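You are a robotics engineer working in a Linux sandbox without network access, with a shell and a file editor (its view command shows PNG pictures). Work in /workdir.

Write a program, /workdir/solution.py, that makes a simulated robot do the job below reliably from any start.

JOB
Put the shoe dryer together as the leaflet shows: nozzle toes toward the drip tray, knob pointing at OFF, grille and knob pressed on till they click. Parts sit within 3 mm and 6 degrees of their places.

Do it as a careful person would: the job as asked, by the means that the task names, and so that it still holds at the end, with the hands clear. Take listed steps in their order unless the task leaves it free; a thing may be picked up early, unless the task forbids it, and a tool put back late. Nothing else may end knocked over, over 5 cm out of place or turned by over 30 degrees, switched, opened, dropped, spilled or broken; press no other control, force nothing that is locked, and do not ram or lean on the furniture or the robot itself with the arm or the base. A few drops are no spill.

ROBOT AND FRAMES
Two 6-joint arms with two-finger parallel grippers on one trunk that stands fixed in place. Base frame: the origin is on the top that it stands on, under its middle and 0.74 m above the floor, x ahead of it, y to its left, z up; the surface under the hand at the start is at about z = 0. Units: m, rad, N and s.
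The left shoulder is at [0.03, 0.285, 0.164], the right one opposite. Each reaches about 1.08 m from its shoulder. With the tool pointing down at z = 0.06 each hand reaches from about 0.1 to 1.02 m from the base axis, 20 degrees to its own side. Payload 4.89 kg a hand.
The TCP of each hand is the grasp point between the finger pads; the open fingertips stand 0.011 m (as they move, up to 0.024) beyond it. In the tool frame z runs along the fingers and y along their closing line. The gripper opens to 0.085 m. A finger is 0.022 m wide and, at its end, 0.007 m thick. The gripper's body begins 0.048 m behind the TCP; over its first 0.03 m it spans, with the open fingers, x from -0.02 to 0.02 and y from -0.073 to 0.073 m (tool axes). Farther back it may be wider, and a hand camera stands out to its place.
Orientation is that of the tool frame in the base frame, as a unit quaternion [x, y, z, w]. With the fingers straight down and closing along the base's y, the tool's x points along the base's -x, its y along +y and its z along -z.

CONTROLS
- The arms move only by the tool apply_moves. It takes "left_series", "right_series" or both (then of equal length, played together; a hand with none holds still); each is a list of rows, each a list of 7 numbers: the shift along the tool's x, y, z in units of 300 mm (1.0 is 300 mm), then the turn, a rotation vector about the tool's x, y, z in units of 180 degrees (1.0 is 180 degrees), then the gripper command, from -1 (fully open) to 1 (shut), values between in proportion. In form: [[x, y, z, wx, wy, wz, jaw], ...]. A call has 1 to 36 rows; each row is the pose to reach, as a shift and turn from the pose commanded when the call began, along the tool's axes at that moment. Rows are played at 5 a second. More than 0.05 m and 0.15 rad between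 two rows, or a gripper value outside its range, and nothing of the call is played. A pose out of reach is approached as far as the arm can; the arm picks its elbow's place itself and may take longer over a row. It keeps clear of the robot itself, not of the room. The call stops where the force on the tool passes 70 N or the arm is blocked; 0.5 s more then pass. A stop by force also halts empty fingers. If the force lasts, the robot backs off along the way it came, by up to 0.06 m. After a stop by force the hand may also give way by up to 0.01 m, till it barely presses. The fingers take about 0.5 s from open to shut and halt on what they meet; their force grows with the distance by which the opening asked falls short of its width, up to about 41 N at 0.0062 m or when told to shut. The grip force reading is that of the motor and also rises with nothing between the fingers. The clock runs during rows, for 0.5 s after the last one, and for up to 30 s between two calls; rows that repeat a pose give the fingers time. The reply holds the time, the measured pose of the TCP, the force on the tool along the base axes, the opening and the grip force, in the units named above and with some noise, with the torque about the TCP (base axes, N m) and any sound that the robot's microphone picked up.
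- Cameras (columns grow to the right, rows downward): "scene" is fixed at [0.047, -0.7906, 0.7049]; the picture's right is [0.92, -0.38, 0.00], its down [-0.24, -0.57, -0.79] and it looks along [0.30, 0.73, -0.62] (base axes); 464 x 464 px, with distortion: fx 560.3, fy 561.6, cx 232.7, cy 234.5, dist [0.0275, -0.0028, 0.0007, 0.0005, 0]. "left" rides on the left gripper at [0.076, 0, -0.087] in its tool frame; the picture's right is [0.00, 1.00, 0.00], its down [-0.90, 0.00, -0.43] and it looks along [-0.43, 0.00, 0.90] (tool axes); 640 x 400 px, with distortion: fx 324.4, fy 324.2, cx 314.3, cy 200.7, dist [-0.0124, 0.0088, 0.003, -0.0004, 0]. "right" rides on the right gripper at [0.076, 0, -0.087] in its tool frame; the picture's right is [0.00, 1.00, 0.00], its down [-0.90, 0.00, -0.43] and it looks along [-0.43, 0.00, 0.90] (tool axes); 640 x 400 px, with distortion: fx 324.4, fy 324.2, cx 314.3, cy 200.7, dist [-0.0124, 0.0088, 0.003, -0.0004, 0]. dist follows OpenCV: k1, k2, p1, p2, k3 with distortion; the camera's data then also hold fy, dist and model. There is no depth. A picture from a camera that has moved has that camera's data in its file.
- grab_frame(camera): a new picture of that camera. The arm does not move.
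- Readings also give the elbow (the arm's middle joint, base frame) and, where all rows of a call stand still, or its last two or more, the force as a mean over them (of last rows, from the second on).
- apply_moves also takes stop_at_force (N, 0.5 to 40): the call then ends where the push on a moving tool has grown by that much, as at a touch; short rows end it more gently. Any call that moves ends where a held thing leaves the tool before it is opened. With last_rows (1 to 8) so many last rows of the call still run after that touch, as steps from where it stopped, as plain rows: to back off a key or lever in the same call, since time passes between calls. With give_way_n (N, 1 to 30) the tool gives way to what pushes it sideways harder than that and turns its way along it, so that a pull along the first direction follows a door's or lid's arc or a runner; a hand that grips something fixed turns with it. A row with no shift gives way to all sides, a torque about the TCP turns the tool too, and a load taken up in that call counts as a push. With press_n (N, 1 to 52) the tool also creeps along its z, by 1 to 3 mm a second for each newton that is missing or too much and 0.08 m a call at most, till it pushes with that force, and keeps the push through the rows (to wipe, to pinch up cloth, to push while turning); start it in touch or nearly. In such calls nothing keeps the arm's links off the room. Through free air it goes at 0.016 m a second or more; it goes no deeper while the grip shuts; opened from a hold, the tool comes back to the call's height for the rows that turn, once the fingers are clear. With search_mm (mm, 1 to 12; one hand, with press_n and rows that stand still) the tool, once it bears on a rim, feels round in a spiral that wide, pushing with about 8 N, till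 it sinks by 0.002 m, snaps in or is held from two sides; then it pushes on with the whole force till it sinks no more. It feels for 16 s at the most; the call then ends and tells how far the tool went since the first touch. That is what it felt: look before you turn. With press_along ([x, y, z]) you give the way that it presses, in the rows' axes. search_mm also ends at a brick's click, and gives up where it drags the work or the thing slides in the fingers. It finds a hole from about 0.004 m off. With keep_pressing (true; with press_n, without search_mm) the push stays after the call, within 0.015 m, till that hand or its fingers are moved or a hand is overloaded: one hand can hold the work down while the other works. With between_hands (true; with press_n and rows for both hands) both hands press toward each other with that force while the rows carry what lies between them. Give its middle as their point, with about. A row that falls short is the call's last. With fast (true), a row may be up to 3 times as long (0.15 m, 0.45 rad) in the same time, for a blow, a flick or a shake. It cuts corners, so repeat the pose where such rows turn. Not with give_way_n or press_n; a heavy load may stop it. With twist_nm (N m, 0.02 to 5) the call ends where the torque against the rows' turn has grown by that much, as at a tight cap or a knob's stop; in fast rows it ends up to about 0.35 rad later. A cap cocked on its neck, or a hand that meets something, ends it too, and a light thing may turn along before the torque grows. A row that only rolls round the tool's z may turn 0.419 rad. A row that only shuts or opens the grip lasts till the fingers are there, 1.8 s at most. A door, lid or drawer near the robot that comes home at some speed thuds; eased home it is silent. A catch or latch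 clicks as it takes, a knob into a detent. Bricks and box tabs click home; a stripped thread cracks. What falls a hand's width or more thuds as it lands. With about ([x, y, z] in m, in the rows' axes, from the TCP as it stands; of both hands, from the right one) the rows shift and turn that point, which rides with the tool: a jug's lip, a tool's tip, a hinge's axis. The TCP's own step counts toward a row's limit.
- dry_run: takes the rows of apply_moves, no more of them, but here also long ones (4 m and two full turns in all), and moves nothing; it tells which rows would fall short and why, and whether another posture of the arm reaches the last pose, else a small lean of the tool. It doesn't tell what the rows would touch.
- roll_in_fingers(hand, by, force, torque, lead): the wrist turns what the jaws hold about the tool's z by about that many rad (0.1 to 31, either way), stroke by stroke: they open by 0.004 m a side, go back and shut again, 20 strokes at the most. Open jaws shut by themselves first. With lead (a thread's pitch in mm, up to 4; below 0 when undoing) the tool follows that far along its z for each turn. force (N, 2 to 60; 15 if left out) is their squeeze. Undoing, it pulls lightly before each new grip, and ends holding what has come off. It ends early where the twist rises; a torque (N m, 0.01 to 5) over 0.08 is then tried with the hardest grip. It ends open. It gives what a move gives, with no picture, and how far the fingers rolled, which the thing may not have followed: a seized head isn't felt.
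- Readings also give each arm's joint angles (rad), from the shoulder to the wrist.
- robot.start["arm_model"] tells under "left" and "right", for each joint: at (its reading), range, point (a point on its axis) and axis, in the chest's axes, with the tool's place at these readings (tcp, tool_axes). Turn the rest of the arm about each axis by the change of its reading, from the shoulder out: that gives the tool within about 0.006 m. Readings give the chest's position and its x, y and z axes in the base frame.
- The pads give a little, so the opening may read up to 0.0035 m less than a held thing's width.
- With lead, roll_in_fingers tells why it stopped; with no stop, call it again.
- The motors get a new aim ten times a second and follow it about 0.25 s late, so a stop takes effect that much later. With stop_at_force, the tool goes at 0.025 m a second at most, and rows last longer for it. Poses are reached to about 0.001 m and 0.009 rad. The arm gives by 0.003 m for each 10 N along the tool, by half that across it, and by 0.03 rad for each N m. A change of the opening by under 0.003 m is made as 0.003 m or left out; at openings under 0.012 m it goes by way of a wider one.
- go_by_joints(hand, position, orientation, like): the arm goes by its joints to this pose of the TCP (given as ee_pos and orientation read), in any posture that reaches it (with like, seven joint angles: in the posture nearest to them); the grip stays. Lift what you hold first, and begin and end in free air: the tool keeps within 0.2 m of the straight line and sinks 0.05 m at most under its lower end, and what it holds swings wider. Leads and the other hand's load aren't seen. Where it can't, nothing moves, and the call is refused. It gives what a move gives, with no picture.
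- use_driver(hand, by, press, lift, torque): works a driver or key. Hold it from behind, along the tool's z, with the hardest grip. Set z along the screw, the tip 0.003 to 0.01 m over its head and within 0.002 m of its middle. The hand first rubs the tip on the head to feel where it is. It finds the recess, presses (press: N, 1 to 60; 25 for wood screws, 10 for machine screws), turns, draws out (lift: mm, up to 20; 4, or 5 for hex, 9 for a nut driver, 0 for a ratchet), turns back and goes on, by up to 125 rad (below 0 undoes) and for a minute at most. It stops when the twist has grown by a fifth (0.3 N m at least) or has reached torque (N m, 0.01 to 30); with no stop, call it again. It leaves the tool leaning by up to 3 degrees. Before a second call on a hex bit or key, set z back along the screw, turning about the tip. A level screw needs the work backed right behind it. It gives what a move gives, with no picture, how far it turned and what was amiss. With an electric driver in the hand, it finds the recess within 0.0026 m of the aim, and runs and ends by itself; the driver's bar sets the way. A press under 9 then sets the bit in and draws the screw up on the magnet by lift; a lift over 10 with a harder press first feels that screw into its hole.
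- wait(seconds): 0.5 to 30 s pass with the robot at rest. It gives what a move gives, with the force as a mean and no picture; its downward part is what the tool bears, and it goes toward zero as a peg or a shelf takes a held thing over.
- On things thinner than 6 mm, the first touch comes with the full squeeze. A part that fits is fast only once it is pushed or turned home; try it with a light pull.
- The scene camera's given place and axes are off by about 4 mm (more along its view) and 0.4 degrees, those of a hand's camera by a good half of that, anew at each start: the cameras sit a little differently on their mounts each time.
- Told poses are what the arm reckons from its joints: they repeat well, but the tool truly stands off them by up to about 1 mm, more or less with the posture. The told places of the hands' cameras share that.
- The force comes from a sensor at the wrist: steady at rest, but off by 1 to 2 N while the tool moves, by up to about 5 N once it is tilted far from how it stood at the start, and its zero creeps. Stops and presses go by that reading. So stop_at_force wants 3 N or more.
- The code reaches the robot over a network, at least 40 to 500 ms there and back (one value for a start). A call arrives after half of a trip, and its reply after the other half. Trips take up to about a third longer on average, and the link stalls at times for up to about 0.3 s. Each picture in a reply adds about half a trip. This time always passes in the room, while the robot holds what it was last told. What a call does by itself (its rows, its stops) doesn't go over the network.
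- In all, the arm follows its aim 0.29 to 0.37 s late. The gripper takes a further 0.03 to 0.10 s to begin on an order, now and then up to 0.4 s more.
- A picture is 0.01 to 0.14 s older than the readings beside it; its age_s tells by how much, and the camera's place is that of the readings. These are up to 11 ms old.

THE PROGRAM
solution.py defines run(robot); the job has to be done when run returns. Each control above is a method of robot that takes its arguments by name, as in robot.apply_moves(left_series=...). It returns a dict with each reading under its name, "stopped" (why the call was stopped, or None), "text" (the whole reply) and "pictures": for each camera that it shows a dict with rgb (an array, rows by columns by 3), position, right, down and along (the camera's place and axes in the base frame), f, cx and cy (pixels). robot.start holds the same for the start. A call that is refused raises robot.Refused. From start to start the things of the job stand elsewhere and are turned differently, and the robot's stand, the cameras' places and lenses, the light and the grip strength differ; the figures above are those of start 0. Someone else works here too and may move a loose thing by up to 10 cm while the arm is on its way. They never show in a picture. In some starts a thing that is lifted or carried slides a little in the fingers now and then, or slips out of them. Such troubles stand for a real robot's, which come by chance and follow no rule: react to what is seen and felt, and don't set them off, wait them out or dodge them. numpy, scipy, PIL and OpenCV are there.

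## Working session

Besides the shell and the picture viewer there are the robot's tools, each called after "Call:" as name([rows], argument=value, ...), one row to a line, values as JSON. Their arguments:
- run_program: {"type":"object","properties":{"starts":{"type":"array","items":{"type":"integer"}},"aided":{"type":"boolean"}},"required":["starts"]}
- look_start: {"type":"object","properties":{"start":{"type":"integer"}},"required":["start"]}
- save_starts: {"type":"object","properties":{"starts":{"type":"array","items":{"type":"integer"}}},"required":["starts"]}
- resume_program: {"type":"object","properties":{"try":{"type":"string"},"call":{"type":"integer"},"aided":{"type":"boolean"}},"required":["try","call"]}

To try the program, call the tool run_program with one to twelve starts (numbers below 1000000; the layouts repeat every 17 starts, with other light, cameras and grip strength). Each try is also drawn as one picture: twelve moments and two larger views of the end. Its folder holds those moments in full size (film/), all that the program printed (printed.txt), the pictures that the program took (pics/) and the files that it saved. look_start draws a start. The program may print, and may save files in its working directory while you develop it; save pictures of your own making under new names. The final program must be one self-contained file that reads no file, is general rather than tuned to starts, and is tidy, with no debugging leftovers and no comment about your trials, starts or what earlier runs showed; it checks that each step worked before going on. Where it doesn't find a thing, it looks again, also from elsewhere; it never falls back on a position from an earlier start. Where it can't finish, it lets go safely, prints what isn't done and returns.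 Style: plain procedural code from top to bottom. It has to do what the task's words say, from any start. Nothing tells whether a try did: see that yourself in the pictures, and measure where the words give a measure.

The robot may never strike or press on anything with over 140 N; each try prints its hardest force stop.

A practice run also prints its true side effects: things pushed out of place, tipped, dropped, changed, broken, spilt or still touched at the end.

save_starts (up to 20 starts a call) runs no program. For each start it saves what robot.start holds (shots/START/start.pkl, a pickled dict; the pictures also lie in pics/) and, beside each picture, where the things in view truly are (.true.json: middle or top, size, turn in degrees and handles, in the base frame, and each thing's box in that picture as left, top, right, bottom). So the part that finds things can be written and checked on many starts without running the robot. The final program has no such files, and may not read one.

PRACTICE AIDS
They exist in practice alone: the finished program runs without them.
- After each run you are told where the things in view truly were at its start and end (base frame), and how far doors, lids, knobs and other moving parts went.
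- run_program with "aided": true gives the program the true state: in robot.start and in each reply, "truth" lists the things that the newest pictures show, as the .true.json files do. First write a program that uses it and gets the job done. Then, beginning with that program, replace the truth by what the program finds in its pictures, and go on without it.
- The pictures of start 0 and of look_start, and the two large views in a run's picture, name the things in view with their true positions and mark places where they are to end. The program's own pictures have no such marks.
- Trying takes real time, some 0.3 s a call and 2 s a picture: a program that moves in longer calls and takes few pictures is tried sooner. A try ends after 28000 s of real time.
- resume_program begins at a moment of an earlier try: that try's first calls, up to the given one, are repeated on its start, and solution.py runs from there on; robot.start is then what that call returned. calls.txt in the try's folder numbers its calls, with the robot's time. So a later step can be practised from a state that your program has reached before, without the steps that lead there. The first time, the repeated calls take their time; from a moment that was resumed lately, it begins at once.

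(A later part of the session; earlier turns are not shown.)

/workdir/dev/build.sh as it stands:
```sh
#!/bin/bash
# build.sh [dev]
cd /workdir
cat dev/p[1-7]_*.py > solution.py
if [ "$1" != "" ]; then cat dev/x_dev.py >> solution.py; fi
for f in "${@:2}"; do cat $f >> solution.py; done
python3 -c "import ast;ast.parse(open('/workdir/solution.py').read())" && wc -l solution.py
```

```bash
cd /workdir; cat dev/p7_job.py
```

```text
# ---------------------------------------------------------------- handling parts

# The seats in the leaflet's order: the kind of part, its place in the body's frame, how far above
# that place it enters, and the number of the seat whose part carries it.
SEATS = [("filter", (-0.07, 0, 0.022), 0.038, None), ("wheel", (0, 0, 0.022), 0.038, None),
         ("knob", (0.07, -0.01, 0.06), 0.011, None), ("grille", (0, 0, 0.054), 0.007, None),
         ("tray", (0, -0.089, 0.014), 0.011, None),
         ("tube", (0.12, 0, 0.06), 0.02, None), ("tube", (-0.12, 0, 0.06), 0.02, None),
         ("tube", (0.12, 0, 0.135), 0.02, 5), ("tube", (-0.12, 0, 0.135), 0.02, 6),
         ("nozzle", (0.12, 0, 0.21), 0.02, 7), ("nozzle", (-0.12, 0, 0.21), 0.02, 8)]
CLICKING = ("knob", "grille")


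def part_in(number):
    return next((thing for thing in state["things"] if thing.get("seat") == number), None)


def next_seat():
    return next((number for number in range(len(SEATS)) if not part_in(number)), len(SEATS))


def seat_pose(number):
    """Where the part of this seat belongs: in the body, or on the tube that carries it."""
    _, place, _, carrier = SEATS[number]
    pose = state["body"]["pose"] @ shift(*place)
    if carrier is not None and part_in(carrier):
        pose[:2, 3] = carry(part_in(carrier)["pose"], [0, 0, 0.075])[:2]
    return pose


def nearest_alike(kind, seat, pose):
    """The seat, turned into that one of its equal poses which lies nearest to the given pose."""
    angle = heading(inverse(seat) @ pose)
    period = 360 if kind == "knob" else KINDS[kind][1]
    return seat @ turn("z", period * round(angle / period) if period else angle)


def foot(kind, pose):
    """The corners of a part's underside."""
    _, _, half_x, half_y, *_ = BULK[kind][0]
    return carry(pose, ring(half_x, half_y, 0) if KINDS[kind][1] else circle(half_x, 0, facets=4))


def held_pose(hand):
    return tool_now(hand) @ state["held"][hand]["in hand"]


def check_hold(hand):
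    """Raises Trouble, with the part noted as lost, if it is no longer between the fingers."""
    part = state["held"].get(hand)
    if part and not max(part["width"] - 0.006, 0.0012) < opening_now(hand) < part["width"] + 0.008:
        part["pose"] = held_pose(hand)
        del state["held"][hand]
        lose(part)
        raise Trouble(f"the {part['kind']} is not in the fingers")


def close_up(view):
    """The view in the tool's frame, with nothing held taken to hide anything."""
    return dict(view, tool=np.eye(4), load=[])


def swung(part, pose, angle):
    """A pose in the fingers, turned about the line between the pads."""
    pad = shift(z=tip_reach(part["width"]) - 0.004)
    return pad @ turn("y", angle) @ inverse(pad) @ pose


def fit_held_blue(part, view, slides=(0,), swings=(0,)):
    """Fits a blue part in the fingers by its blue alone, which leaves out the edges of whatever lies behind it.

    The fits start from its known pose after each of the slides and swings; the first one is preferred.
    """
    is_tray, (red, _, blue) = part["kind"] == "tray", np.moveaxis(view["image"], -1, 0)
    blueness = cv2.GaussianBlur(blue - red if is_tray else 80 * np.log((blue + 8) / (red + 8)), (0, 0), 0.7)
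    view = dict(view, image=np.clip(100 + blueness[..., None] * np.float32([-0.5, 0, 0.5]), 0, None))
    model, known = NEAR_MODELS[part["kind"]], part["in hand"]
    fits = [] if is_tray else [fit_model([view], model, known, (0.0005, 0.0003, 0.0002, 1e-6, 0.002, 0.003), (), (5, 3))]
    fits += [fit_model([view], model, shift(z=slide) @ swung(part, known, swing), (0.003, 0.0003, 0.006, 1e-6, 0.08, 0.003),
                       (), (30, 16, 8, 4, 3)) for slide in slides for swing in swings]
    return max(fits, key=lambda fit: fit["support"] + (0.04 if is_tray else 0.12) * (fit is fits[0]))


def note_grip(hand):
    """Measures where the part sits in the fingers while it still stands, and keeps that view to compare with.

    Tells whether the part shows there as it should.
    """
    part, view = state["held"][hand], close_up(take_view(hand))
    model, pose = MODELS[part["kind"]], part["in hand"]
    if part["kind"] == "tray":
        check = fit_held_blue(part, view)
        pose = shift((check["pose"][0, 3] - pose[0, 3]) * (check["support"] > 0.5)) @ pose
    else:
        fit = fit_model([view], model, pose, (0.0001, 0.0001, 1e-6, 0.0005, 1e-6, 0.001))
        loose = fit_model([view], model, pose, (0.003, 0.0001, 1e-6, 1e-6, 1e-6, 0.001), (), (24, 12, 5, 3))
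        shifted = loose["support"] > fit["support"] + 0.3 and abs(loose["pose"][0, 3] - fit["pose"][0, 3]) > 0.003
        pose = (loose if shifted else fit)["pose"]
        check = fit_model([view], model, pose, (0.001, 0.001, 0.001, 0.01, 0.01, 0.02))
    part["in hand"] = aim_pointer([view], pose, ()) if part["kind"] == "knob" and is_upright(part["pose"]) else pose
    part["as gripped"] = part["in hand"], view
    return check["seen"] < 0.2 or check["support"] > 0.33


def come_over(part, plan, opening):
    """Brings the hand over the part and looks at it once more; gives the tool pose to come down to."""
    hand, kind = plan["hand"], part["kind"]
    set_jaws(hand, opening)
    go_over(hand, part["pose"] @ plan["tool"], RISE, f"the {kind}", part_balls(kind, inverse(plan["tool"])))
    view = take_view(hand)
    recheck([view], part)
    raised = is_upright(part["pose"]) and part["pose"][2, 3] > 0.008
    fit = fit_thing([view], kind, part["pose"], things_but(part), spread=(0.002, 0.002, 0.0002, 0.005, 0.005, 0.03) if raised else None)
    if fit["seen"] > 0.3 and fit["support"] < 0.5:
        lose(part)
        raise Trouble(f"the {kind} is not where it was")
    if fit["seen"] > 0.3:
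        moved = np.linalg.norm(foot(kind, fit["pose"]) - foot(kind, part["pose"]), axis=1).max()
        part["pose"] = fit["pose"]
        if moved > 0.007:
            raise Trouble(f"the {kind} has moved")
    if state["lost"]:
        raise Trouble("something has been moved")
    tool = part["pose"] @ plan["tool"]
    glide(hand, above(tool, RISE - 0.015))
    return tool


def take(part, plan):
    """Grips the part and lifts it.

    A wide grip is tried before the jaws are told to shut: shutting on nothing, the fingers would reach into the table.
    """
    hand, kind = plan["hand"], part["kind"]
    tool = come_over(part, plan, plan["opening"])
    if play(hand, way_down(tool, RISE - 0.015, 0.004, 0.005), stop_at_force=6) or glide(hand, tool, 0.002, stop_at_force=6):
        if not stands_on_table(part["pose"]):
            state["balks"][hand].append(tool)
        lose(part)
        raise Trouble(f"the fingers met something on their way down to the {kind}")
    if plan["width"] > 0.045:
        set_jaws(hand, plan["width"] - 0.01)
        if opening_now(hand) < plan["width"] - 0.006:
            set_jaws(hand, plan["opening"])
            lose(part)
            raise Trouble(f"the {kind} is not between the fingers")
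    set_jaws(hand, 0)
    hold = inverse(tool_now(hand)) @ part["pose"]
    part.update({"in hand": shift(y=(inverse(plan["tool"])[1, 3] - hold[1, 3])) @ hold, "width": plan["width"], "seat": None})
    state["held"][hand] = part
    check_hold(hand)
    if not note_grip(hand) and stands_on_table(part["pose"]):
        give_up_grip(hand, tool, f"the {kind} is not in the fingers as it should be")
    start = tool_now(hand)
    stopped = play(hand, way_down(start, 0, 0.012 if stands_on_table(part["pose"]) else 0.04, 0.004), stop_at_force=12)
    check_hold(hand)
    if stopped:
        glide(hand, start, 0.004, stop_at_force=20)
        give_up_grip(hand, tool, f"the {kind} does not come up")
    glide(hand, above(start, RISE), 0.025)
    check_hold(hand)


def let_go(hand, back=0.0):
    """Opens the fingers a little, draws them so far back and lifts the hand clear."""
    part = state["held"][hand]
    part["pose"] = held_pose(hand)
    del state["held"][hand], part["as gripped"]
    set_jaws(hand, min(part["width"] + 0.012, FULL_OPEN))
    if back:
        glide(hand, tool_now(hand) @ shift(z=-back), 0.004)
    start = tool_now(hand)
    play(hand, [above(start, height) for height in (0.003, 0.008, 0.015, 0.025, 0.04, 0.065, 0.095, RISE, RISE)])


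def give_up_grip(hand, tool, reason):
    """Leaves the gripped part where it is, to be looked at afresh and taken in another way."""
    part = state["held"][hand]
    let_go(hand)
    state["balks"][hand].append(tool)
    lose(part)
    raise Trouble(reason)


def slip_in_view(part, view):
    """The pose in the fingers at which the edges that the part had at the grip meet those in this view, and how well.

    The pose that is known so far is kept unless another one is clearly better.
    """
    gripped, first_view = part["as gripped"]
    first, now = (edge_profiles(dict(first_view, image=one["image"]), MODELS[part["kind"]], gripped, (), span)
                  for one, span in ((first_view, 3), (view, 60)))
    rows = np.arange(len(first["merit"]))
    best = np.argmax((first["merit"] + 0.5 * first["sharp"]) / (1 + (first["offsets"] / 2) ** 2), 1)
    stir = first["slope"] @ np.array([[0, 0, 0.001, 0, 0, 0], difference(swung(part, gripped, 1), gripped)]).T
    weights = np.minimum(np.linalg.norm(stir, axis=1) / 1.5, 1) ** 2 * (first["sharp"][rows, best] > 0.5)
    offsets = np.arange(-60, 60.1, 0.25)
    shown = np.array([(np.minimum(sharp / 0.5, 1)[:, None] * np.exp(-((places[:, None] - offsets) / 0.85) ** 2)).max(0)
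                      for places, sharp in zip(now["offsets"], now["sharp"])])

    def agreement(poses, asides):
        points = first["local"] @ np.swapaxes(poses[:, :3, :3], 1, 2) + poses[:, None, :3, 3]
        places = ((project(first_view, points)[0] - first["pixels"]) * first["normal"]).sum(-1) + first["offsets"][rows, best]
        columns = (np.clip((places + aside * first["slope"][:, 0] + 60.125) * 4, 0, len(offsets) - 1).astype(int) for aside in asides)
        return np.array([shown[rows, column] @ weights for column in columns]) / max(weights.sum(), 1)

    asides, slides, swings = np.arange(-0.003, 0.0031, 0.00025), np.arange(-0.011, 0.021, 0.00025), np.arange(-12, 12.1, 0.5)
    turned = np.array([swung(part, gripped, swing) for swing in swings])
    poses = np.array([shift(z=slide) @ turned for slide in slides])
    scores = agreement(poses.reshape(-1, 4, 4), asides).reshape(len(asides), len(slides), len(swings))
    scores -= 50 * np.abs(asides)[:, None, None] + 4 * np.abs(slides)[:, None] + 0.012 * np.abs(swings)
    aside, slide, swing = np.unravel_index(scores.argmax(), scores.shape)
    moved = agreement(part["in hand"][None], [0])[0, 0] < 0.65 * scores.max()
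    return {"pose": shift(asides[aside]) @ poses[slide, swing] if moved else part["in hand"], "support": scores.max()}


def measure_held(hand, view):
    """Finds whether the part has slid, swung or turned between the pads."""
    part, near = state["held"][hand], close_up(view)
    kind = part["kind"]
    if kind == "tray":
        fit = fit_held_blue(part, near, (0,), (0, 8, -8, 16, -16, 24, -24))
    elif kind == "nozzle":
        fit = fit_held_blue(part, near, (0, 0.004, -0.004, 0.008, -0.008, 0.012, -0.012, -0.016), (0, 5, -5))
    else:
        fit = slip_in_view(part, near)
    if fit["support"] < {"tray": 0.65, "nozzle": 0.4}.get(kind, 0.3):
        raise Trouble(f"the {kind} can't be made out in the fingers")
    part["in hand"] = aim_pointer([near], fit["pose"], ()) if kind == "knob" else fit["pose"]
    view["load"] = [{"kind": kind, "pose": view["tool"] @ part["in hand"]}]
    if abs(difference(part["in hand"], part["as gripped"][0])[4]) > np.radians(6 if kind in NEAR_MODELS else 3.5):
        raise Trouble(f"the {kind} has swung in the fingers")


def measure_body(views):
    """Finds the body afresh in close views."""
    body = state["body"]
    fit = fit_model(views, MODELS["body"], body["pose"], (0.0002, 0.0002, 1e-6, 1e-6, 1e-6, 0.0005), things_but(body), (8, 5, 3))
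    loose = fit_model(views, MODELS["body"], body["pose"], STANDING, things_but(body), (16, 10, 5, 3))
    if loose["support"] > fit["support"] + (0.14 if fit["support"] > 0.7 else 0.02):
        fit = loose
    if fit["support"] < 0.55:
        lose(body)
        raise Trouble("the dryer body is not where it was")
    move_body(fit["pose"])


def fit_seated(views, part):
    """Fits a part where it belongs in its seat, but for the play that it has there."""
    seat = nearest_alike(part["kind"], state["body"]["pose"] @ shift(*SEATS[part["seat"]][1]), part["pose"])
    return fit_model(views, MODELS[part["kind"]], seat, (0.0001, 0.0001, 1e-6, 1e-6, 1e-6, 0.002), things_but(part), (7, 4, 3))


def sight(hand, number):
    """Looks at the held part, the body and the tube that carries the seat; gives the seat's pose."""
    kind, _, _, carrier = SEATS[number]
    view = take_view(hand)
    measure_held(hand, view)
    measure_body([view])
    if carrier is not None:
        part_in(carrier)["pose"] = fit_seated([view], part_in(carrier))["pose"]
    return nearest_alike(kind, seat_pose(number), held_pose(hand))


def hold_at(hand, goal):
    """Brings the held part straight to a pose."""
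    part = state["held"][hand]
    stopped = glide(hand, goal @ inverse(part["in hand"]), 0.012)
    check_hold(hand)
    if stopped:
        raise Trouble(f"the {part['kind']} met something: {stopped}")


def wrench_now(hand):
    reading = state["reading"]
    return np.r_[reading.get(hand + "_mean force", reading[hand + "_ft_force"]), reading[hand + "_ft_torque"]]


def press(hand, force, rows, **options):
    """Presses the held part straight down; tells whether it clicked."""
    tool = tool_now(hand)
    play(hand, [tool] * rows, press_n=force, press_along=[float(x) for x in -tool[2, :3]], **options)
    check_hold(hand)
    return any(sound in str(state["reading"].get("heard")) for sound in ("snap", "click"))


def way_off_rim(hand, load):
    """A small level shift that takes the held part off the rim that it bears on with this load.

    A chamfer shows the way by its push. Where the tray lies flat on the rim, the torque tells which end or side does.
    """
    if np.linalg.norm(load[:2]) > 1.3 or state["held"][hand]["kind"] != "tray":
        return 0.0008 * unit(load[:2]) * (np.linalg.norm(load[:2]) > 1.0)
    touch = tool_now(hand)[:3, 3] + np.array([-load[4], load[3], 0]) / load[2]
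    touch = carry(inverse(held_pose(hand)), touch)[:2]
    return held_pose(hand)[:2, :2] @ (np.sign(touch) * [-0.0012, -0.0007] * (np.abs(touch) > [0.06, 0.008]))


def feel_in(hand, seat, entry):
    """Lowers the held part into its seat, peck by peck if it meets the rim, and pushes it home; tells whether it is."""
    kind = state["held"][hand]["kind"]
    hanging, load, slack = wrench_now(hand), np.zeros(6), 0.0035 if kind in CLICKING else 0.0025

    def heights():
        return foot(kind, held_pose(hand))[:, 2] - seat[2, 3]

    for last_resort in [False] * 4 + [True, False]:
        if load[2] > 2 and heights().min() < entry - 0.005 and kind != "tray":
            clicked = press(hand, 12, 4)
        elif load[2] > 2 and last_resort:
            clicked = press(hand, 10, 4, search_mm=4)
        else:
            if load[2] > 2:
                aside, tool = way_off_rim(hand, load), tool_now(hand)
                if not aside.any():
                    continue
                play(hand, [shift(z=0.004) @ tool] + [shift(*aside, 0.004) @ tool] * 2)
            glide(hand, shift(z=-max(heights().mean() + 0.002, 0.002)) @ tool_now(hand), 0.002, stop_at_force=3.5)
            clicked = press(hand, 6, 4)
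        load = wrench_now(hand) - hanging
        if kind in ("tray", "knob"):
            measure_held(hand, take_view(hand))
        if kind == "knob" and not clicked and abs(heading(inverse(seat) @ held_pose(hand))) > 2.5:
            break
        if clicked or heights().mean() < slack and np.ptp(heights()) < 0.006:
            if kind in CLICKING:
                return clicked or press(hand, 26, 10) or press(hand, 36, 8)
            press(hand, 8 if kind == "tray" else 15, 5)
            if heights().mean() < -0.016 or (wrench_now(hand) - hanging)[2] < 3:
                state["doubt"] = True
                raise Trouble(f"nothing bears the {kind} in its place")
            return True
    return False


def insert(hand, number):
    """Lines the held part up over its seat by sight, and brings it home by feel."""
    kind, _, entry, _ = SEATS[number]
    seat = sight(hand, number)
    for _ in range(3):
        hold_at(hand, shift(z=entry + 0.014) @ seat)
        seat = sight(hand, number)
        for above in (0.008, 0.003):
            hold_at(hand, shift(z=entry + above) @ seat)
        if feel_in(hand, seat, entry):
            return
        glide(hand, shift(z=seat[2, 3] + entry + 0.025 - held_pose(hand)[2, 3]) @ tool_now(hand), 0.003, stop_at_force=10)
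        check_hold(hand)
        seat = sight(hand, number)
    raise Trouble(f"the {kind} does not go in")


def confirm(part):
    """Looks how a part lies that has just been left on the table."""
    if not examine(part, [], 0.7):
        lose(part)
        raise Trouble(f"the {part['kind']} has not stayed where it was left")


def set_down(hand, goal):
    """Sets the held part down on the table, at about this pose."""
    part = state["held"][hand]
    tool = goal @ inverse(part["in hand"])
    go_over(hand, tool, RISE, f"set the {part['kind']} down")
    glide(hand, above(tool, RISE - 0.015))
    if not glide(hand, above(tool, 0.012), 0.005, stop_at_force=5):
        glide(hand, shift(z=-0.022) @ tool, 0.0015, stop_at_force=3)
    check_hold(hand)
    let_go(hand, backing(part["kind"], goal, {"tool": inverse(part["in hand"]), "width": part["width"]}))
    part["pose"] = shift(*(part["pose"] - goal)[:2, 3]) @ landed(part["kind"], goal)
    confirm(part)


def drag(part, plan):
    """Draws a part along the table under the fingertips."""
    hand, tool = plan["hand"], come_over(part, plan, DRAG_OPENING)
    if not play(hand, way_down(tool, RISE - 0.015, 0.012, 0.005), stop_at_force=5):
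        glide(hand, shift(z=-0.01) @ tool, 0.002, stop_at_force=3)
    start = tool_now(hand)
    if -0.008 < start[2, 3] - tool[2, 3] < 0.012:
        line = tool_line(start, shift(*plan["way"]) @ start, 0.005)
        free = clearance(hand, joints_for(hand, line), obstacles(part), DRAG_OPENING, None, whole_arm(OTHER[hand])) > -0.004
        play(hand, [start] * 2 + list(line[:np.cumprod(free).sum()]), press_n=5, press_along=(-start[2, :3]).tolist())
        part["pose"] = shift(*(tool_now(hand) - start)[:2, 3]) @ part["pose"]
    play(hand, way_down(tool_now(hand), 0, RISE, 0.02))
    confirm(part)


def put_away(hand):
    """Sets the held part down wherever there is room, upright if the grip allows."""
    part = state["held"][hand]
    part["pose"] = held_pose(hand)
    grip = {"hand": hand, "tool": inverse(part["in hand"]), "width": part["width"], "score": 0}
    for rest in stand_ups(part, grip) + new_rests(part, grip, KINDS[part["kind"]][2][1:]) + [resting(part["kind"], part["pose"][2, :3])]:
        plan = plan_setting_down(part, [dict(grip, rest=rest)], lambda pose: True)
        if plan:
            return set_down(hand, plan["goal"])
    raise Trouble(f"no room to set the {part['kind']} down")


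def fit_at_seat(views, kind, number, near):
    """Fits a part in its seat, part way in, on its rim and cocked; the best fit tells whether it is there, and home."""
    _, place, entry, _ = SEATS[number]
    seat = nearest_alike(kind, state["body"]["pose"] @ shift(*place), near)
    ways = [shift(z=height) for height in np.linspace(0, entry, int(entry / 0.006) + 2)]
    rise = 0.005 if kind == "tray" else 0.0025
    for axis, half in zip("yx", BULK[kind][0][2:4]):
        ways += [shift(z=rise) @ turn(axis, side * np.degrees(rise / half)) for side in (1, -1)]
    others = things_but(part_in(number))
    fits = [fit_thing(views, kind, seat @ way, others, (7, 4, 3), (0.0005, 0.0005, 0.0003, 0.005, 0.005, 0.02)) for way in ways]
    if kind in ("tube", "nozzle"):
        fits += [fit_thing(views, kind, seat @ way, others, (10, 6, 3), (0.001, 0.001, 0.002, 0.04, 0.04, 0.03)) for way in ways[-4:]]
    fit = max(fits, key=lambda one: one["support"] + 0.06 * (one is fits[0]))
    error = difference(fit["pose"], seat)
    high = (foot(kind, fit["pose"])[:, 2] - seat[2, 3]).max()
    there = fit["support"] > (0.68 if kind == "tray" else 0.42)
    return dict(fit, there=there, home=there and np.linalg.norm(error[:2]) < 0.0027 and high < 0.003 and np.linalg.norm(error[3:]) < 0.08)


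def is_seen_home(views, part):
    """Whether the views show the part in its seat; the wheel is known by its colour down in the well."""
    if part["kind"] != "wheel":
        fit = fit_at_seat(views, part["kind"], part["seat"], part["pose"])
        return fit["home"] and fit["seen"] > 0.25
    seat = seat_pose(part["seat"])
    steep = [view for view in views if unit(camera_pose(view)[:3, 3] - seat[:3, 3])[2] > 0.9]
    colours, count = colours_at(steep, carry(seat, circle(0.016, 0.01)))
    return colours[:, COLOURS.index("red")] @ count > 0.4 * max(count.sum(), 8)


def misfit(views, part):
    """Looks whether a part sits right; if not, takes note of that and tells what is to be mended.

    A part that has clicked is fast, and stays as it is.
    """
    fit = fit_at_seat(views, part["kind"], part["seat"], part["pose"])
    if fit["seen"] > 0.15 and not fit["there"]:
        lose(part)
        return f"the {part['kind']} is not in its place"
    part["askew"] = fit["seen"] > 0.15 and not fit["home"]
    if part["askew"] and part["kind"] not in CLICKING:
        part.update(pose=fit["pose"], seat=None)
        return f"the {part['kind']} does not sit right"
    return None


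def find_in_seat(views):
    """Looks whether a missing part has fallen into the seat that is next in turn, or onto it."""
    number = next_seat()
    if number == len(SEATS) or SEATS[number][0] not in missing():
        return
    kind = SEATS[number][0]
    part = {"kind": kind, "pose": seat_pose(number), "seat": number, "worth": 1}
    if kind == "wheel":
        there = is_seen_home(views, part)
    else:
        fit = fit_at_seat(views, kind, number, part["pose"])
        part.update(pose=fit["pose"], seat=number if fit["home"] and kind not in CLICKING else None)
        there = fit["there"] and fit["worth"] > 0.6
    if there:
        state["things"].append(part)


def lies_on_dryer(part):
    x, y, z = carry(inverse(state["body"]["pose"]), middle(part))
    return abs(x) < 0.165 and -0.125 < y < 0.065 and z > 0.012


def fill_seat(number):
    """Fits a part into the seat, or moves a part so that one can be fitted."""
    kind, _, entry, _ = SEATS[number]
    seat = seat_pose(number)
    parts = [thing for thing in things_but() if thing["kind"] == kind and thing.get("seat") is None]
    parts = [part for part in parts if lies_on_dryer(part)] or parts
    plans = [(plan_fitting(part, seat), part) for part in parts]
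    plan, part = max((pair for pair in plans if pair[0]), key=lambda pair: pair[0]["score"], default=(None, None))
    if not plan:
        part, plan = next(filter(None, (plan_help(part, seat) for part in parts)), (None, None))
        if not plan:
            state["balks"] = {hand: [] for hand in HANDS}
            for part in parts:
                lose(part)
            raise Trouble(f"no {kind} is within reach")
        if "way" in plan:
            return drag(part, plan)
        take(part, plan)
        return set_down(plan["hand"], plan["goal"])
    take(part, plan)
    hand = plan["hand"]
    height = max(entry + 0.04, RISE - seat[2, 3])
    go_over(hand, seat_pose(number) @ inverse(seat) @ plan["goal"] @ inverse(part["in hand"]), height, f"the seat of the {kind}")
    insert(hand, number)
    let_go(hand)
    part.update(seat=number, pose=nearest_alike(kind, seat_pose(number), part["pose"]))
    views = [take_view(hand)]
    measure_body(views)
    if not is_seen_home(views, part):
        state["doubt"] = True
        if kind == "wheel":
            lose(part)
        raise Trouble(f"the {kind} is not seen in its seat")


def inspect():
    """Looks the dryer over from several sides; raises Trouble if a part is not as it should be."""
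    body = state["body"]
    top = max(middle(thing)[2] for thing in state["things"] if thing is body or thing.get("seat") is not None)
    ways = [((heading(body["pose"]) + angle + 180) % 360 - 180, 35) for angle in (90, 140, 40, -90, -140, -40, 180, 0)]
    views = look_around(body["pose"][:3, 3] + top / 2 * UP, 0.3 + top / 3, ways, 3)
    measure_body(views)
    state["doubt"] = False
    buried = [seat[3] for number, seat in enumerate(SEATS) if part_in(number)]
    faults = [misfit(views, part_in(number)) for number, seat in enumerate(SEATS)
              if part_in(number) and number not in buried and seat[0] != "wheel"]
    if any(faults):
        raise Trouble("; ".join(filter(None, faults)))


def find_tumbled(views, kind, barren):
    """Looks in the views for signs of a missing part, however it lies, and examines these."""
    for part in detect(views, colour_votes(views, things_but()), kind, 1, things_but(), 0.45):
        if all(np.linalg.norm(middle(part) - place) > 0.03 for place in barren):
            if examine(part, views, 0.75):
                return
            barren.append(middle(part))
    for _ in range(2):
        part = {"kind": kind, "pose": detect_roughly(views, kind, things_but(), barren)}
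        if part["pose"] is None or examine(part, views, 0.75):
            return
        barren.append(middle(part))


def find_lost():
    """Looks for whatever is missing: first about where it was last, then all over the table."""
    views, barren = [], {kind: [] for kind in COUNTS}
    spots = [np.r_[spot[:2], 0.03] for spot in state["lost"][-2:]]
    rounds = [lambda spot=spot: look_around(spot, 0.38, ((0, 0), (90, 20), (-90, 20), (180, 20), (0, 25)), 3) for spot in spots]
    for more, least in [(more, 0.65) for more in rounds] + [(lambda: survey(SURVEYS[0]), 0.6), (lambda: survey(SURVEYS[1]), 0.52)]:
        if missing():
            views += more()
            recheck(views)
            find_large(views, least)
            find_in_seat(views)
            for kind in [kind for kind in missing() if kind in COUNTS]:
                find_tumbled(views, kind, barren[kind])


def recover():
    """Gets the hands free and clear after trouble, finds what has been lost and settles doubts about the dryer."""
    for hand in HANDS:
        try:
            check_hold(hand)
        except Trouble as trouble:
            print(trouble)
        if hand not in state["held"] and state["jaw"][hand] > 0.99:
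            set_jaws(hand, opening_now(hand) + 0.012)
        rise_clear(hand)
    find_lost()
    state["lost"] = []
    for hand in list(state["held"]):
        put_away(hand)
    if state["doubt"]:
        inspect()


def assemble():
    """Fills the seats in their order, then looks the whole over; goes back to whatever is not right."""
    troubles, unsettled = np.zeros(len(SEATS) + 1), True
    while troubles.max() < 18:
        number = next_seat()
        try:
            if unsettled:
                unsettled = False
                recover()
            elif number < len(SEATS):
                troubles[number] += 0.5
                fill_seat(number)
            else:
                return inspect()
        except (Trouble, state["robot"].Refused) as trouble:
            print(trouble)
            troubles[number] += 1
            unsettled = True


def leave():
    """Lets go of whatever is held, without dropping it, and takes both hands out of the way."""
    for hand in list(state["held"]):
        try:
            put_away(hand)
        except Trouble:
            if hand in state["held"]:
                glide(hand, shift(z=-tool_now(hand)[2, 3]) @ tool_now(hand), 0.004, stop_at_force=4)
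                let_go(hand)
    for hand in sorted(HANDS, key=lambda hand: hand in state["parked"]):
        rise_clear(hand)
        park(hand)


def run(robot):
    state.clear()
    state.update({"robot": robot, "reading": robot.start, "jaw": {hand: -1.0 for hand in HANDS}, "mount": {}, "told mount": {},
                  "calibrated": set(), "table tint": {}, "things": [], "held": {}, "lost": [], "doubt": False, "parked": set(),
                  "balks": {hand: [] for hand in HANDS}, "unknown": [FAR_HALF], **FIRST_LIMITS})
    for stage in (explore, assemble, leave):
        try:
            if stage is not assemble or "body" in state:
                stage()
        except Exception as trouble:
            print(f"{stage.__name__} was broken off: {trouble}")
    undone = [seat[0] for number, seat in enumerate(SEATS) if not part_in(number) or part_in(number).get("askew")]
    print("Not done: " + ", ".join(undone) if undone else "The shoe dryer is put together.")
```

```bash
cd /workdir; export OMP_NUM_THREADS=1 OPENBLAS_NUM_THREADS=1; bash dev/build.sh; cat dev/p1_arm.py
```

```text
2370 solution.py
"""Assembles the shoe dryer as its leaflet shows.

The hand cameras find the table's walls, the leaflet, the dryer body and the loose parts by
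fitting shape models to the pictures. Each part is then gripped by whichever arm gets at it,
measured in the fingers, lined up with its place, pushed home by feel and checked by sight.
Lengths are in metres. A pose is a 4 x 4 matrix, in the base frame unless it is said otherwise.
"""
import cv2
import numpy as np
from scipy.ndimage import gaussian_filter, maximum_filter
from scipy.spatial.transform import Rotation

HANDS = ("left", "right")
OTHER = {"left": "right", "right": "left"}
MIRROR = {"left": np.array([1.0, 1.0, 1.0]), "right": np.array([1.0, -1.0, 1.0])}
UP = np.array([0.0, 0.0, 1.0])
FULL_OPEN = 0.085

state = {}
chance = np.random.default_rng(0)


class Trouble(Exception):
    """A step did not go as it should."""


# ---------------------------------------------------------------- poses

def shift(x=0.0, y=0.0, z=0.0):
    pose = np.eye(4)
    pose[:3, 3] = x, y, z
    return pose


def turn(axis, degrees):
    pose = np.eye(4)
    pose[:3, :3] = Rotation.from_euler(axis, degrees, degrees=True).as_matrix()
    return pose


def inverse(pose):
    return np.linalg.inv(pose)


def carry(pose, points):
    return np.asarray(points) @ pose[:3, :3].T + pose[:3, 3]


def nudged(pose, step):
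    """The pose shifted by step[:3] and turned about its own origin by the rotation vector step[3:]."""
    new = pose.copy()
    new[:3, :3] = Rotation.from_rotvec(step[3:]).as_matrix() @ pose[:3, :3]
    new[:3, 3] += step[:3]
    return new


def difference(pose, reference):
    """The step with which nudged() takes the reference to the pose."""
    spin = Rotation.from_matrix(pose[:3, :3] @ reference[:3, :3].T).as_rotvec()
    return np.r_[pose[:3, 3] - reference[:3, 3], spin]


def heading(pose):
    return np.degrees(np.arctan2(pose[1, 0], pose[0, 0]))


def unit(vectors):
    return vectors / np.maximum(np.linalg.norm(vectors, axis=-1, keepdims=True), 1e-12)


DOWN = turn("y", 180)


# ---------------------------------------------------------------- the arms

ARM_ROOT = np.array([0.06, 0.42, 0.164])
UPPER_ARM, FOREARM, SIDE_STEP, WRIST, HAND_LENGTH = 0.425, 0.392, 0.134, 0.1, 0.242
JOINT_LOW = np.array([-2.9, -1.6, 0.15, -1.1, 0.35, -3.0])
JOINT_HIGH = np.array([2.9, 1.9, 2.82, 4.7, 2.79, 3.0])
LINK_RADII = np.repeat([0.068, 0.051, 0.068, 0.045, 0.048], [3, 8, 4, 8, 10])
SHOULDER_RADIUS = 0.081
SHOULDER_BALLS, FOREARM_BALLS, WRIST_BALLS = slice(0, 11), slice(15, 21), slice(23, 33)


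def arm_shape(hand, joints):
    """Tool poses, and the middles of the balls that wrap the links, for rows of joint angles."""
    q = np.atleast_2d(joints)
    zero = np.zeros(len(q))
    ahead = np.stack([np.cos(q[:, 0]), -np.sin(q[:, 0]), zero], 1)
    aside = np.stack([np.sin(q[:, 0]), np.cos(q[:, 0]), zero], 1)
    pitch = q[:, 1] + q[:, 2] - q[:, 3]

    def way(angle):
        return np.sin(angle)[:, None] * ahead + np.cos(angle)[:, None] * UP

    def along(origin, direction, lengths):
        return origin[:, None] + direction[:, None] * np.array(lengths)[:, None]

    upper, fore, neck = way(q[:, 1]), way(q[:, 1] + q[:, 2]), way(pitch + np.pi / 2)
    axes = np.stack([ahead, aside, zero[:, None] + UP], 2)
    axes = axes @ Rotation.from_euler("YXZ", np.c_[pitch, q[:, 4] - np.pi / 2, q[:, 5]]).as_matrix() @ DOWN[:3, :3]
    root = zero[:, None] + ARM_ROOT
    elbow = root + UPPER_ARM * upper
    wrist = elbow + FOREARM * fore
    head = wrist - SIDE_STEP * aside + WRIST * neck
    balls = np.concatenate([
        along(root, -aside, [0.08, 0.12, 0.155]),
        along(root - 0.138 * aside, upper, np.linspace(0.06, 0.365, 8)),
        along(elbow, -aside, [0.015, 0.06, 0.11, 0.155]),
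        along(elbow - 0.007 * aside, fore, np.linspace(0.06, 0.35, 8)),
        along(wrist, aside, [0.018, -0.03, -0.075]),
        along(wrist - SIDE_STEP * aside, neck, [-0.025, 0.015, 0.055]),
        along(head, axes[:, :, 2], [-0.025, 0.015, 0.055, 0.095])], 1)
    mirror = MIRROR[hand]
    tools = np.tile(np.eye(4), (len(q), 1, 1))
    tools[:, :3, :3] = axes * mirror * mirror[:, None]
    tools[:, :3, 3] = (head + HAND_LENGTH * axes[:, :, 2]) * mirror
    return tools, balls * mirror


def joints_for(hand, tools):
    """Joint angles, elbow up, for tool poses; a row is NaN where its pose is out of reach."""
    tools = np.asarray(tools).reshape(-1, 4, 4)
    mirror = MIRROR[hand]
    axes = tools[:, :3, :3] * mirror * mirror[:, None]
    head = tools[:, :3, 3] * mirror - HAND_LENGTH * axes[:, :, 2] - ARM_ROOT
    radius = np.hypot(head[:, 0], head[:, 1])
    with np.errstate(invalid="ignore"):
        pan = np.arctan2(head[:, 1], head[:, 0]) + np.arcsin(SIDE_STEP / np.maximum(radius, SIDE_STEP))
        local = Rotation.from_euler("z", -pan[:, None]).as_matrix() @ axes @ DOWN[:3, :3]
        pitch = np.arctan2(local[:, 0, 2], local[:, 2, 2])
        lean = -np.arcsin(np.clip(local[:, 1, 2], -1, 1))
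        roll = np.arctan2(local[:, 1, 0], local[:, 1, 1])
        out = np.sqrt(radius ** 2 - SIDE_STEP ** 2) - WRIST * np.cos(pitch)
        high = head[:, 2] + WRIST * np.sin(pitch)
        elbow = np.arccos((out ** 2 + high ** 2 - UPPER_ARM ** 2 - FOREARM ** 2) / (2 * UPPER_ARM * FOREARM))
        lift = np.arctan2(out, high) - np.arctan2(FOREARM * np.sin(elbow), UPPER_ARM + FOREARM * np.cos(elbow))
    q = np.stack([-pan, lift, elbow, lift + elbow - pitch, lean + np.pi / 2, roll], 1)
    q[~(np.all((q > JOINT_LOW) & (q < JOINT_HIGH), 1) & (radius > 0.17))] = np.nan
    return q


def tip_reach(opening):
    """How far the fingertips stand beyond the TCP at this opening."""
    return np.sqrt(0.05715 ** 2 - (opening / 2 - 0.0049) ** 2) - 0.032


def hand_balls(opening):
    """Balls (x, y, z, radius) that wrap the gripper and its camera, in the tool frame."""
    half, tip = opening / 2, tip_reach(opening)
    balls = [(0, 0, -0.125, 0.043), (0, 0, -0.098, 0.042), (0.055, 0, -0.113, 0.016)]
    for side in (1, -1):
        balls += [(0.084, 0.008 * side, -0.099, 0.026), (0, 0.016 * side, -0.068, 0.021),
                  (-0.044, 0.011 * side, -0.088, 0.018), (-0.044, 0.011 * side, -0.115, 0.018),
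                  (0, side * (0.04 + 0.28 * half), -0.088, 0.021), (0, side * (0.025 + 0.7 * half), -0.064, 0.02)]
        for x in (-0.0072, 0.0, 0.0072):
            balls += [(x, side * (half + 0.0037), tip - back, 0.0039) for back in (0.0039, 0.011, 0.022)]
        for x in (-0.004, 0.004):
            balls += [(x, side * (half + 0.009), tip - back, 0.006) for back in (0.012, 0.022, 0.033)]
            balls += [(2.5 * x, side * (half + out), tip - 0.05, 0.01) for out in (0.007, 0.022)]
    return np.array(balls)


def joints_now(hand):
    return np.delete(np.array(state["reading"][hand + "_joint angles"], float), 2)


def tool_now(hand):
    pose = shift(*state["reading"][hand + "_ee_pos"])
    pose[:3, :3] = Rotation.from_quat(state["reading"][hand + "_orientation"]).as_matrix()
    return pose


def opening_now(hand):
    return float(np.clip(state["reading"][hand + "_grip_width"], 0, FULL_OPEN))


def whole_arm(hand, joints=None):
    """All balls (x, y, z, radius) of an arm and its hand."""
    tools, links = arm_shape(hand, joints_now(hand) if joints is None else joints)
    grip = hand_balls(opening_now(hand))
    grip = grip[grip[:, 3] > 0.005]
    return np.r_[np.c_[links[0], LINK_RADII], np.c_[carry(tools[0], grip[:, :3]), grip[:, 3]]]


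# ---------------------------------------------------------------- keeping clear

def block(pose, half_x, half_y, low, high, rounding=0.0, berth=0.0):
    """An obstacle: a prism with rounded corners, and the extra berth that it is given."""
    return pose @ shift(z=(low + high) / 2), np.array([half_x, half_y, (high - low) / 2]), rounding, berth


FIXTURES = [block(shift(), 0.052, 0.052, 0, 0.09, 0.052, 0.008),
            block(shift(-0.02), 0.095, 0.026, 0.085, 0.12, 0.01, 0.008),
            block(shift(z=0.1) @ turn("y", -15), 0.026, 0.026, 0, 1.0, 0.026, 0.02)]
FIXTURES += [block(shift(0.06, y), radius, radius, 0, top, radius, 0.014)
             for y in (0.42, -0.42) for radius, top in ((0.076, 0.05), (0.064, 0.228))]
OWN_FOOT = {"left": (3, 4), "right": (5, 6)}


def block_distance(obstacle, points):
    pose, half, rounding, berth = obstacle
    over = np.abs((points - pose[:3, 3]) @ pose[:3, :3]) - half
    flat = over[..., :2] + rounding
    flat = np.linalg.norm(np.maximum(flat, 0), axis=-1) + np.minimum(flat.max(-1), 0) - rounding
    high = over[..., 2]
    return np.hypot(np.maximum(flat, 0), np.maximum(high, 0)) + np.minimum(np.maximum(flat, high), 0) - berth


def ball_distance(points, radii, balls):
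    """For each row of points, the least gap between their balls and the given ones."""
    square = (points ** 2).sum(-1)[..., None] + (balls[..., None, :, :3] ** 2).sum(-1)
    square = square - 2 * points @ np.swapaxes(balls[..., :3], -1, -2)
    return (np.sqrt(np.maximum(square, 0)) - radii[:, None] - balls[..., None, :, 3]).min((-1, -2))


def clearance(hand, joints, obstacles, opening, load=None, other_arm=None):
    """For each row of joint angles, the least room that the arm, the hand and its load have to spare.

    The shoulder sweeps low over what stands near the arm's foot; its way is so exact that its room counts fourfold.
    """
    joints = np.atleast_2d(joints)
    room = np.full(len(joints), -1.0)
    valid = ~np.isnan(joints).any(1)
    if not valid.any():
        return room
    tools, links = arm_shape(hand, joints[valid])
    grip = hand_balls(opening)
    grip[:, 3] += np.where(grip[:, 3] > 0.012, 0.003, 0.0)
    bare = len(LINK_RADII) + len(grip)
    if load is not None:
        grip = np.r_[grip, load]
    points = np.concatenate([links, grip[:, :3] @ np.swapaxes(tools[:, :3, :3], 1, 2) + tools[:, None, :3, 3]], 1)
    radii = np.r_[LINK_RADII + 0.006, grip[:, 3]]
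    gaps = np.minimum(state["far wall"] - points[..., 0], state["left wall"] - points[..., 1]) - 0.004
    gaps = np.minimum(gaps, points[..., 1] + 0.95)
    gaps[:, :bare] = np.minimum(gaps[:, :bare], points[:, :bare, 2] + 0.002)
    for index, obstacle in enumerate(FIXTURES + obstacles):
        pose, half = obstacle[:2]
        near = ((points - pose[:3, 3]) ** 2).sum(-1) < (np.linalg.norm(half) + radii + 0.06) ** 2
        near[:, :WRIST_BALLS.start if index in OWN_FOOT[hand] else 4] = False
        if near.any():
            gaps[near] = np.minimum(gaps[near], block_distance(obstacle, points[near]))
    gaps -= radii
    least = gaps.min(1)
    for obstacle in obstacles:
        if np.linalg.norm(obstacle[0][:3, 3] - ARM_ROOT * MIRROR[hand]) < 0.3:
            least = np.minimum(least, 4 * (block_distance(obstacle, links[:, 1]) - SHOULDER_RADIUS))
    own = np.concatenate([links, np.broadcast_to(LINK_RADII[:, None], links.shape[:2] + (1,))], 2)
    coarse = np.flatnonzero((radii > 0.005) | (np.arange(len(radii)) >= bare))
    for first, balls in ((WRIST_BALLS.start, SHOULDER_BALLS), (WRIST_BALLS.stop, FOREARM_BALLS)):
        outer = coarse[coarse >= first]
        least = np.minimum(least, ball_distance(points[:, outer], radii[outer], own[:, balls]) - 0.016)
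    if other_arm is not None:
        least = np.minimum(least, ball_distance(points[:, coarse], radii[coarse], other_arm) - 0.021)
    room[valid] = least
    return room


def joint_line(start, end):
    steps = np.abs(end - start) @ [0.7, 0.7, 0.5, 0.35, 0.3, 0.14] / 0.02
    return np.linspace(start, end, int(steps) + 2)


def tool_line(start, end, step=0.02):
    """Tool poses along the straight way between two poses, both ends included."""
    gap = difference(end, start)
    count = int(max(np.linalg.norm(gap[:3]), 0.3 * np.linalg.norm(gap[3:])) / step) + 1
    return np.array([nudged(start, gap * k / count) for k in range(count + 1)])


def find_path(hand, start, goal, room_at, berth):
    """Corners of a free way in joint space, or None. It keeps the berth, except close to tight ends."""
    ends = np.array([start, goal])
    end_room = np.minimum(room_at(ends), berth) - 0.002
    if end_room[1] < -0.003:
        return None

    def free(a, b):
        line = joint_line(a, b)
        away = np.abs(line[:, None] - ends) @ [0.7, 0.7, 0.5, 0.35, 0.3, 0.14]
        needed = np.minimum((end_room + 0.1 * np.maximum(away - 0.03, 0)).min(1), berth)
        heads = arm_shape(hand, line)[1][:, -4, :2] * MIRROR[hand][:2] - ARM_ROOT[:2]
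        if np.linalg.norm(heads, axis=1).min() < 0.16:
            return False
        return all((room_at(line[k::3]) >= needed[k::3]).all() for k in range(min(3, len(line))))

    if free(start, goal):
        return [start, goal]
    tools = arm_shape(hand, ends)[0]
    trees = [[(start, None)], [(goal, None)]]
    for attempt in range(150):
        if attempt < 8:
            via = joints_for(hand, shift(z=0.06 * (attempt // 2 + 1)) @ tools[attempt % 2])[0]
        else:
            mix = chance.uniform()
            via = mix * start + (1 - mix) * goal
            jog = chance.normal(size=6) * [0.1, 0.1, 0.08, 0.15, 0.15, 0.3] * chance.choice([0.5, 1.0, 1.8])
            via = joints_for(hand, nudged(arm_shape(hand, via)[0][0], jog + [0, 0, 0.06, 0, 0, 0]))[0]
        if room_at(via)[0] < 0.5 * berth:
            continue
        joined = []
        for tree in trees:
            order = np.argsort([np.abs(node - via) @ [3, 3, 2, 1, 1, 0.5] for node, _ in tree])
            parent = next((k for k in order[:2] if free(tree[k][0], via)), None)
            if parent is not None:
                tree.append((via, parent))
                joined.append(tree)
        if len(joined) == 2:
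            halves = []
            for tree in trees:
                halves.append([tree[-1]])
                while halves[-1][-1][1] is not None:
                    halves[-1].append(tree[halves[-1][-1][1]])
            corners = [node for node, _ in halves[0][::-1] + halves[1][1:]]
            path, at = [start], 0
            while at < len(corners) - 1:
                at = next(k for k in range(len(corners) - 1, at, -1) if k == at + 1 or free(corners[at], corners[k]))
                path.append(corners[at])
            return path
    return None


# ---------------------------------------------------------------- moving

def rows_for(hand, poses, origin):
    """The robot's rows that lead from the origin through the poses."""
    steps = [inverse(origin) @ pose for pose in poses]
    return [np.r_[step[:3, 3] / 0.3, Rotation.from_matrix(step[:3, :3]).as_rotvec() / np.pi, state["jaw"][hand]].tolist()
            for step in steps]


def play(hand, poses, origin=None, **options):
    """Moves the tool through the poses, taken as steps from the origin (the measured pose if none is given)."""
    origin = tool_now(hand) if origin is None else origin
    for first in range(0, len(poses), 36):
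        rows = rows_for(hand, poses[first:first + 36], origin)
        state["reading"] = state["robot"].apply_moves(**{hand + "_series": rows}, **options)
        if state["reading"]["stopped"]:
            break
        origin = poses[first + len(rows) - 1]
    return state["reading"]["stopped"]


def glide(hand, goal, step=0.035, **options):
    """Moves the tool straight to the goal; tells why it stopped short, if it did."""
    poses = list(tool_line(tool_now(hand), goal, step)[1:])
    return play(hand, poses + ([] if options else poses[-1:]), **options)


def follow(hand, path):
    """Moves the arm along a way in joint space."""
    poses = []
    for start, end in zip(path, path[1:]):
        line = np.linspace(start, end, 60)
        tools = arm_shape(hand, line)[0]
        shifts = np.linalg.norm(np.diff(tools[:, :3, 3], axis=0), axis=1) / 0.04
        spins = Rotation.from_matrix(tools[1:, :3, :3] @ np.swapaxes(tools[:-1, :3, :3], 1, 2)).magnitude() / 0.135
        swings = np.abs(np.diff(line, axis=0)).max(1) / 0.16
        rows = np.r_[0, np.cumsum(np.max([shifts, spins, swings], 0) + 1e-9)]
        marks = np.interp(np.linspace(0, rows[-1], int(rows[-1]) + 2)[1:], rows, np.linspace(0, 1, 60))
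        poses += list(arm_shape(hand, start + np.r_[marks, 1.0][:, None] * (end - start))[0])
    stopped = play(hand, poses, arm_shape(hand, path[0])[0][0])
    if stopped:
        raise Trouble(f"the {hand} arm was stopped on its way: {stopped}")
    if np.linalg.norm(tool_now(hand)[:3, 3] - poses[-1][:3, 3]) > 0.01:
        raise Trouble(f"the {hand} arm fell short of its aim")


def set_jaws(hand, opening):
    state["jaw"][hand] = float(np.clip(1 - 2 * opening / FULL_OPEN, -1, 1))
    play(hand, [tool_now(hand)] * 2)


def model_joints(hand):
    """The joint angles at which the arm model gives the measured tool pose."""
    joints = joints_for(hand, tool_now(hand))[0]
    return joints if np.abs(joints - joints_now(hand)).max() < 0.05 else joints_now(hand)
```

```bash
cd /workdir; export OMP_NUM_THREADS=1 OPENBLAS_NUM_THREADS=1; cat dev/vlib.py | head -40; timeout 500 python3 dev/t_plan2.py 2 8
```

```text
import pickle,glob,time,sys
for f in [f[:-3].split('/')[-1] for f in sorted(glob.glob('/workdir/dev/p[0-9]_*.py'))]: exec(open(f'/workdir/dev/{f}.py').read())
def reset(): state.update({'mount':{},'told mount':{},'calibrated':set(),'held':{},'balks':{'left':[],'right':[]},'table tint':{},'views':[],'right edge':.66,'far wall':.69,'left wall':.54})
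def load(path):
    d=pickle.load(open(path,'rb')); reset(); V=[]
    for c in d['pics']:
        state['reading']=c['reading']; v=make_view(c['hand'],c); v.update(tag=c['tag'],rgb=c['rgb'],truth=c['truth'],reading=c['reading']); V.append(v)
    return V,d['truth']
def loadpk(path):
    c=pickle.load(open(path,'rb')); h=c['hand']; r=dict(pickle.load(open('/workdir/shots/0/start.pkl','rb')))
    for k in('ee_pos','orientation','grip_width','joint angles'): r[h+'_'+k]=c[k]
    r[OTHER[h]+'_joint angles']=[-2.5,-.5,0,1,1,1.5,0]
    state['reading']=r; v=make_view(h,c); v['rgb']=c['rgb']; v['tag']=path.split('/')[-1]; return v
KIND={'dryer body':'body','fan wheel':'wheel','charcoal filter':'filter','drip tray':'tray','air tube':'tube','shoe nozzle':'nozzle','fan grille':'grille','timer knob':'knob','dryer leaflet':'leaflet'}
def true_pose(t):
    k=KIND[t['name']]; P=shift(*t['centre'][:2])@turn('z',t['yaw'])
    if k=='body': P=P@shift(y=.03)
    if k=='nozzle': P=P@shift(y=.014)
    if k=='filter' and t['tilt']: P=P@shift(z=.007)@turn('y',90)@shift(z=-.027)
    return P
def draw(view,found,scale=3,size=None,gam=.7):
    px=found['pixels']; lo=np.maximum(px.min(0)-12,0).astype(int); hi=np.minimum(px.max(0)+12,[639,399]).astype(int)
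    if size: scale=size/max(hi-lo)
    im=(255*(view['rgb'][lo[1]:hi[1],lo[0]:hi[0],::-1]/255.)**gam).astype('u1'); im=cv2.resize(im,None,fx=scale,fy=scale,interpolation=cv2.INTER_CUBIC)
    for p,g in zip(px,found['good']):
        cv2.circle(im,tuple(map(int,np.round(((p-lo+.5)*scale-.5)*16))),14,(0,255,0) if g else (0,0,255),-1,cv2.LINE_AA,4)
    if size: o=np.zeros((size,size,3),'u1'); o[:im.shape[0],:im.shape[1]]=im[:size,:size]; im=o
    return im
def sheet(ims,cols,name='a'):
    H=max(i.shape[0] for i in ims);W=max(i.shape[1] for i in ims)
    o=np.zeros((H*((len(ims)+cols-1)//cols),W*cols,3),np.uint8)
    for k,i in enumerate(ims): o[k//cols*H:k//cols*H+i.shape[0],k%cols*W:k%cols*W+i.shape[1]]=i
    cv2.imwrite('/workdir/pics/'+name+'.png',o)
def measure(make,par,obs,spread,sig=None,rounds=3,spans=(7,4,3),fixed=()):
    """obs: list of [views,pose]; fits dims in par (dict, mm)"""
    keys=[k for k in par if k not in fixed]; p0=dict(par); anchors=[o[1] for o in obs]
    for it in range(rounds):
        m=make({k:v/1000 for k,v in par.items()}); dm=[make({j:(v+(.05 if j==k else 0))/1000 for j,v in par.items()}) for k in keys]
        A=np.diag([1/(sig or 3)**2]*len(keys)); b=A@np.array([p0[k]-par[k] for k in keys]); res=[]
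        for o,an in zip(obs,anchors):
2 fi:l21n wh:r37 [move knob [ 0.21 -0.42] l tilt-15 w0.031 ->[ 0.45 -0.4 ] 0.5s] kn:r32 gr:l28 tr:r34 tu:l35 tu:r28w tu:r33 [move tube [0.15 0.32] r tilt-15 w0.036 ->[0.3 0.2] 0.6s] tu:r35 no:r33 no:r33 2.2s
8 fi:l35 wh:l36 kn:r34 gr:l35 tr:r34 tu:l35 tu:l35 tu:r35 tu:r34 no:r34 no:r36 1.5s
```

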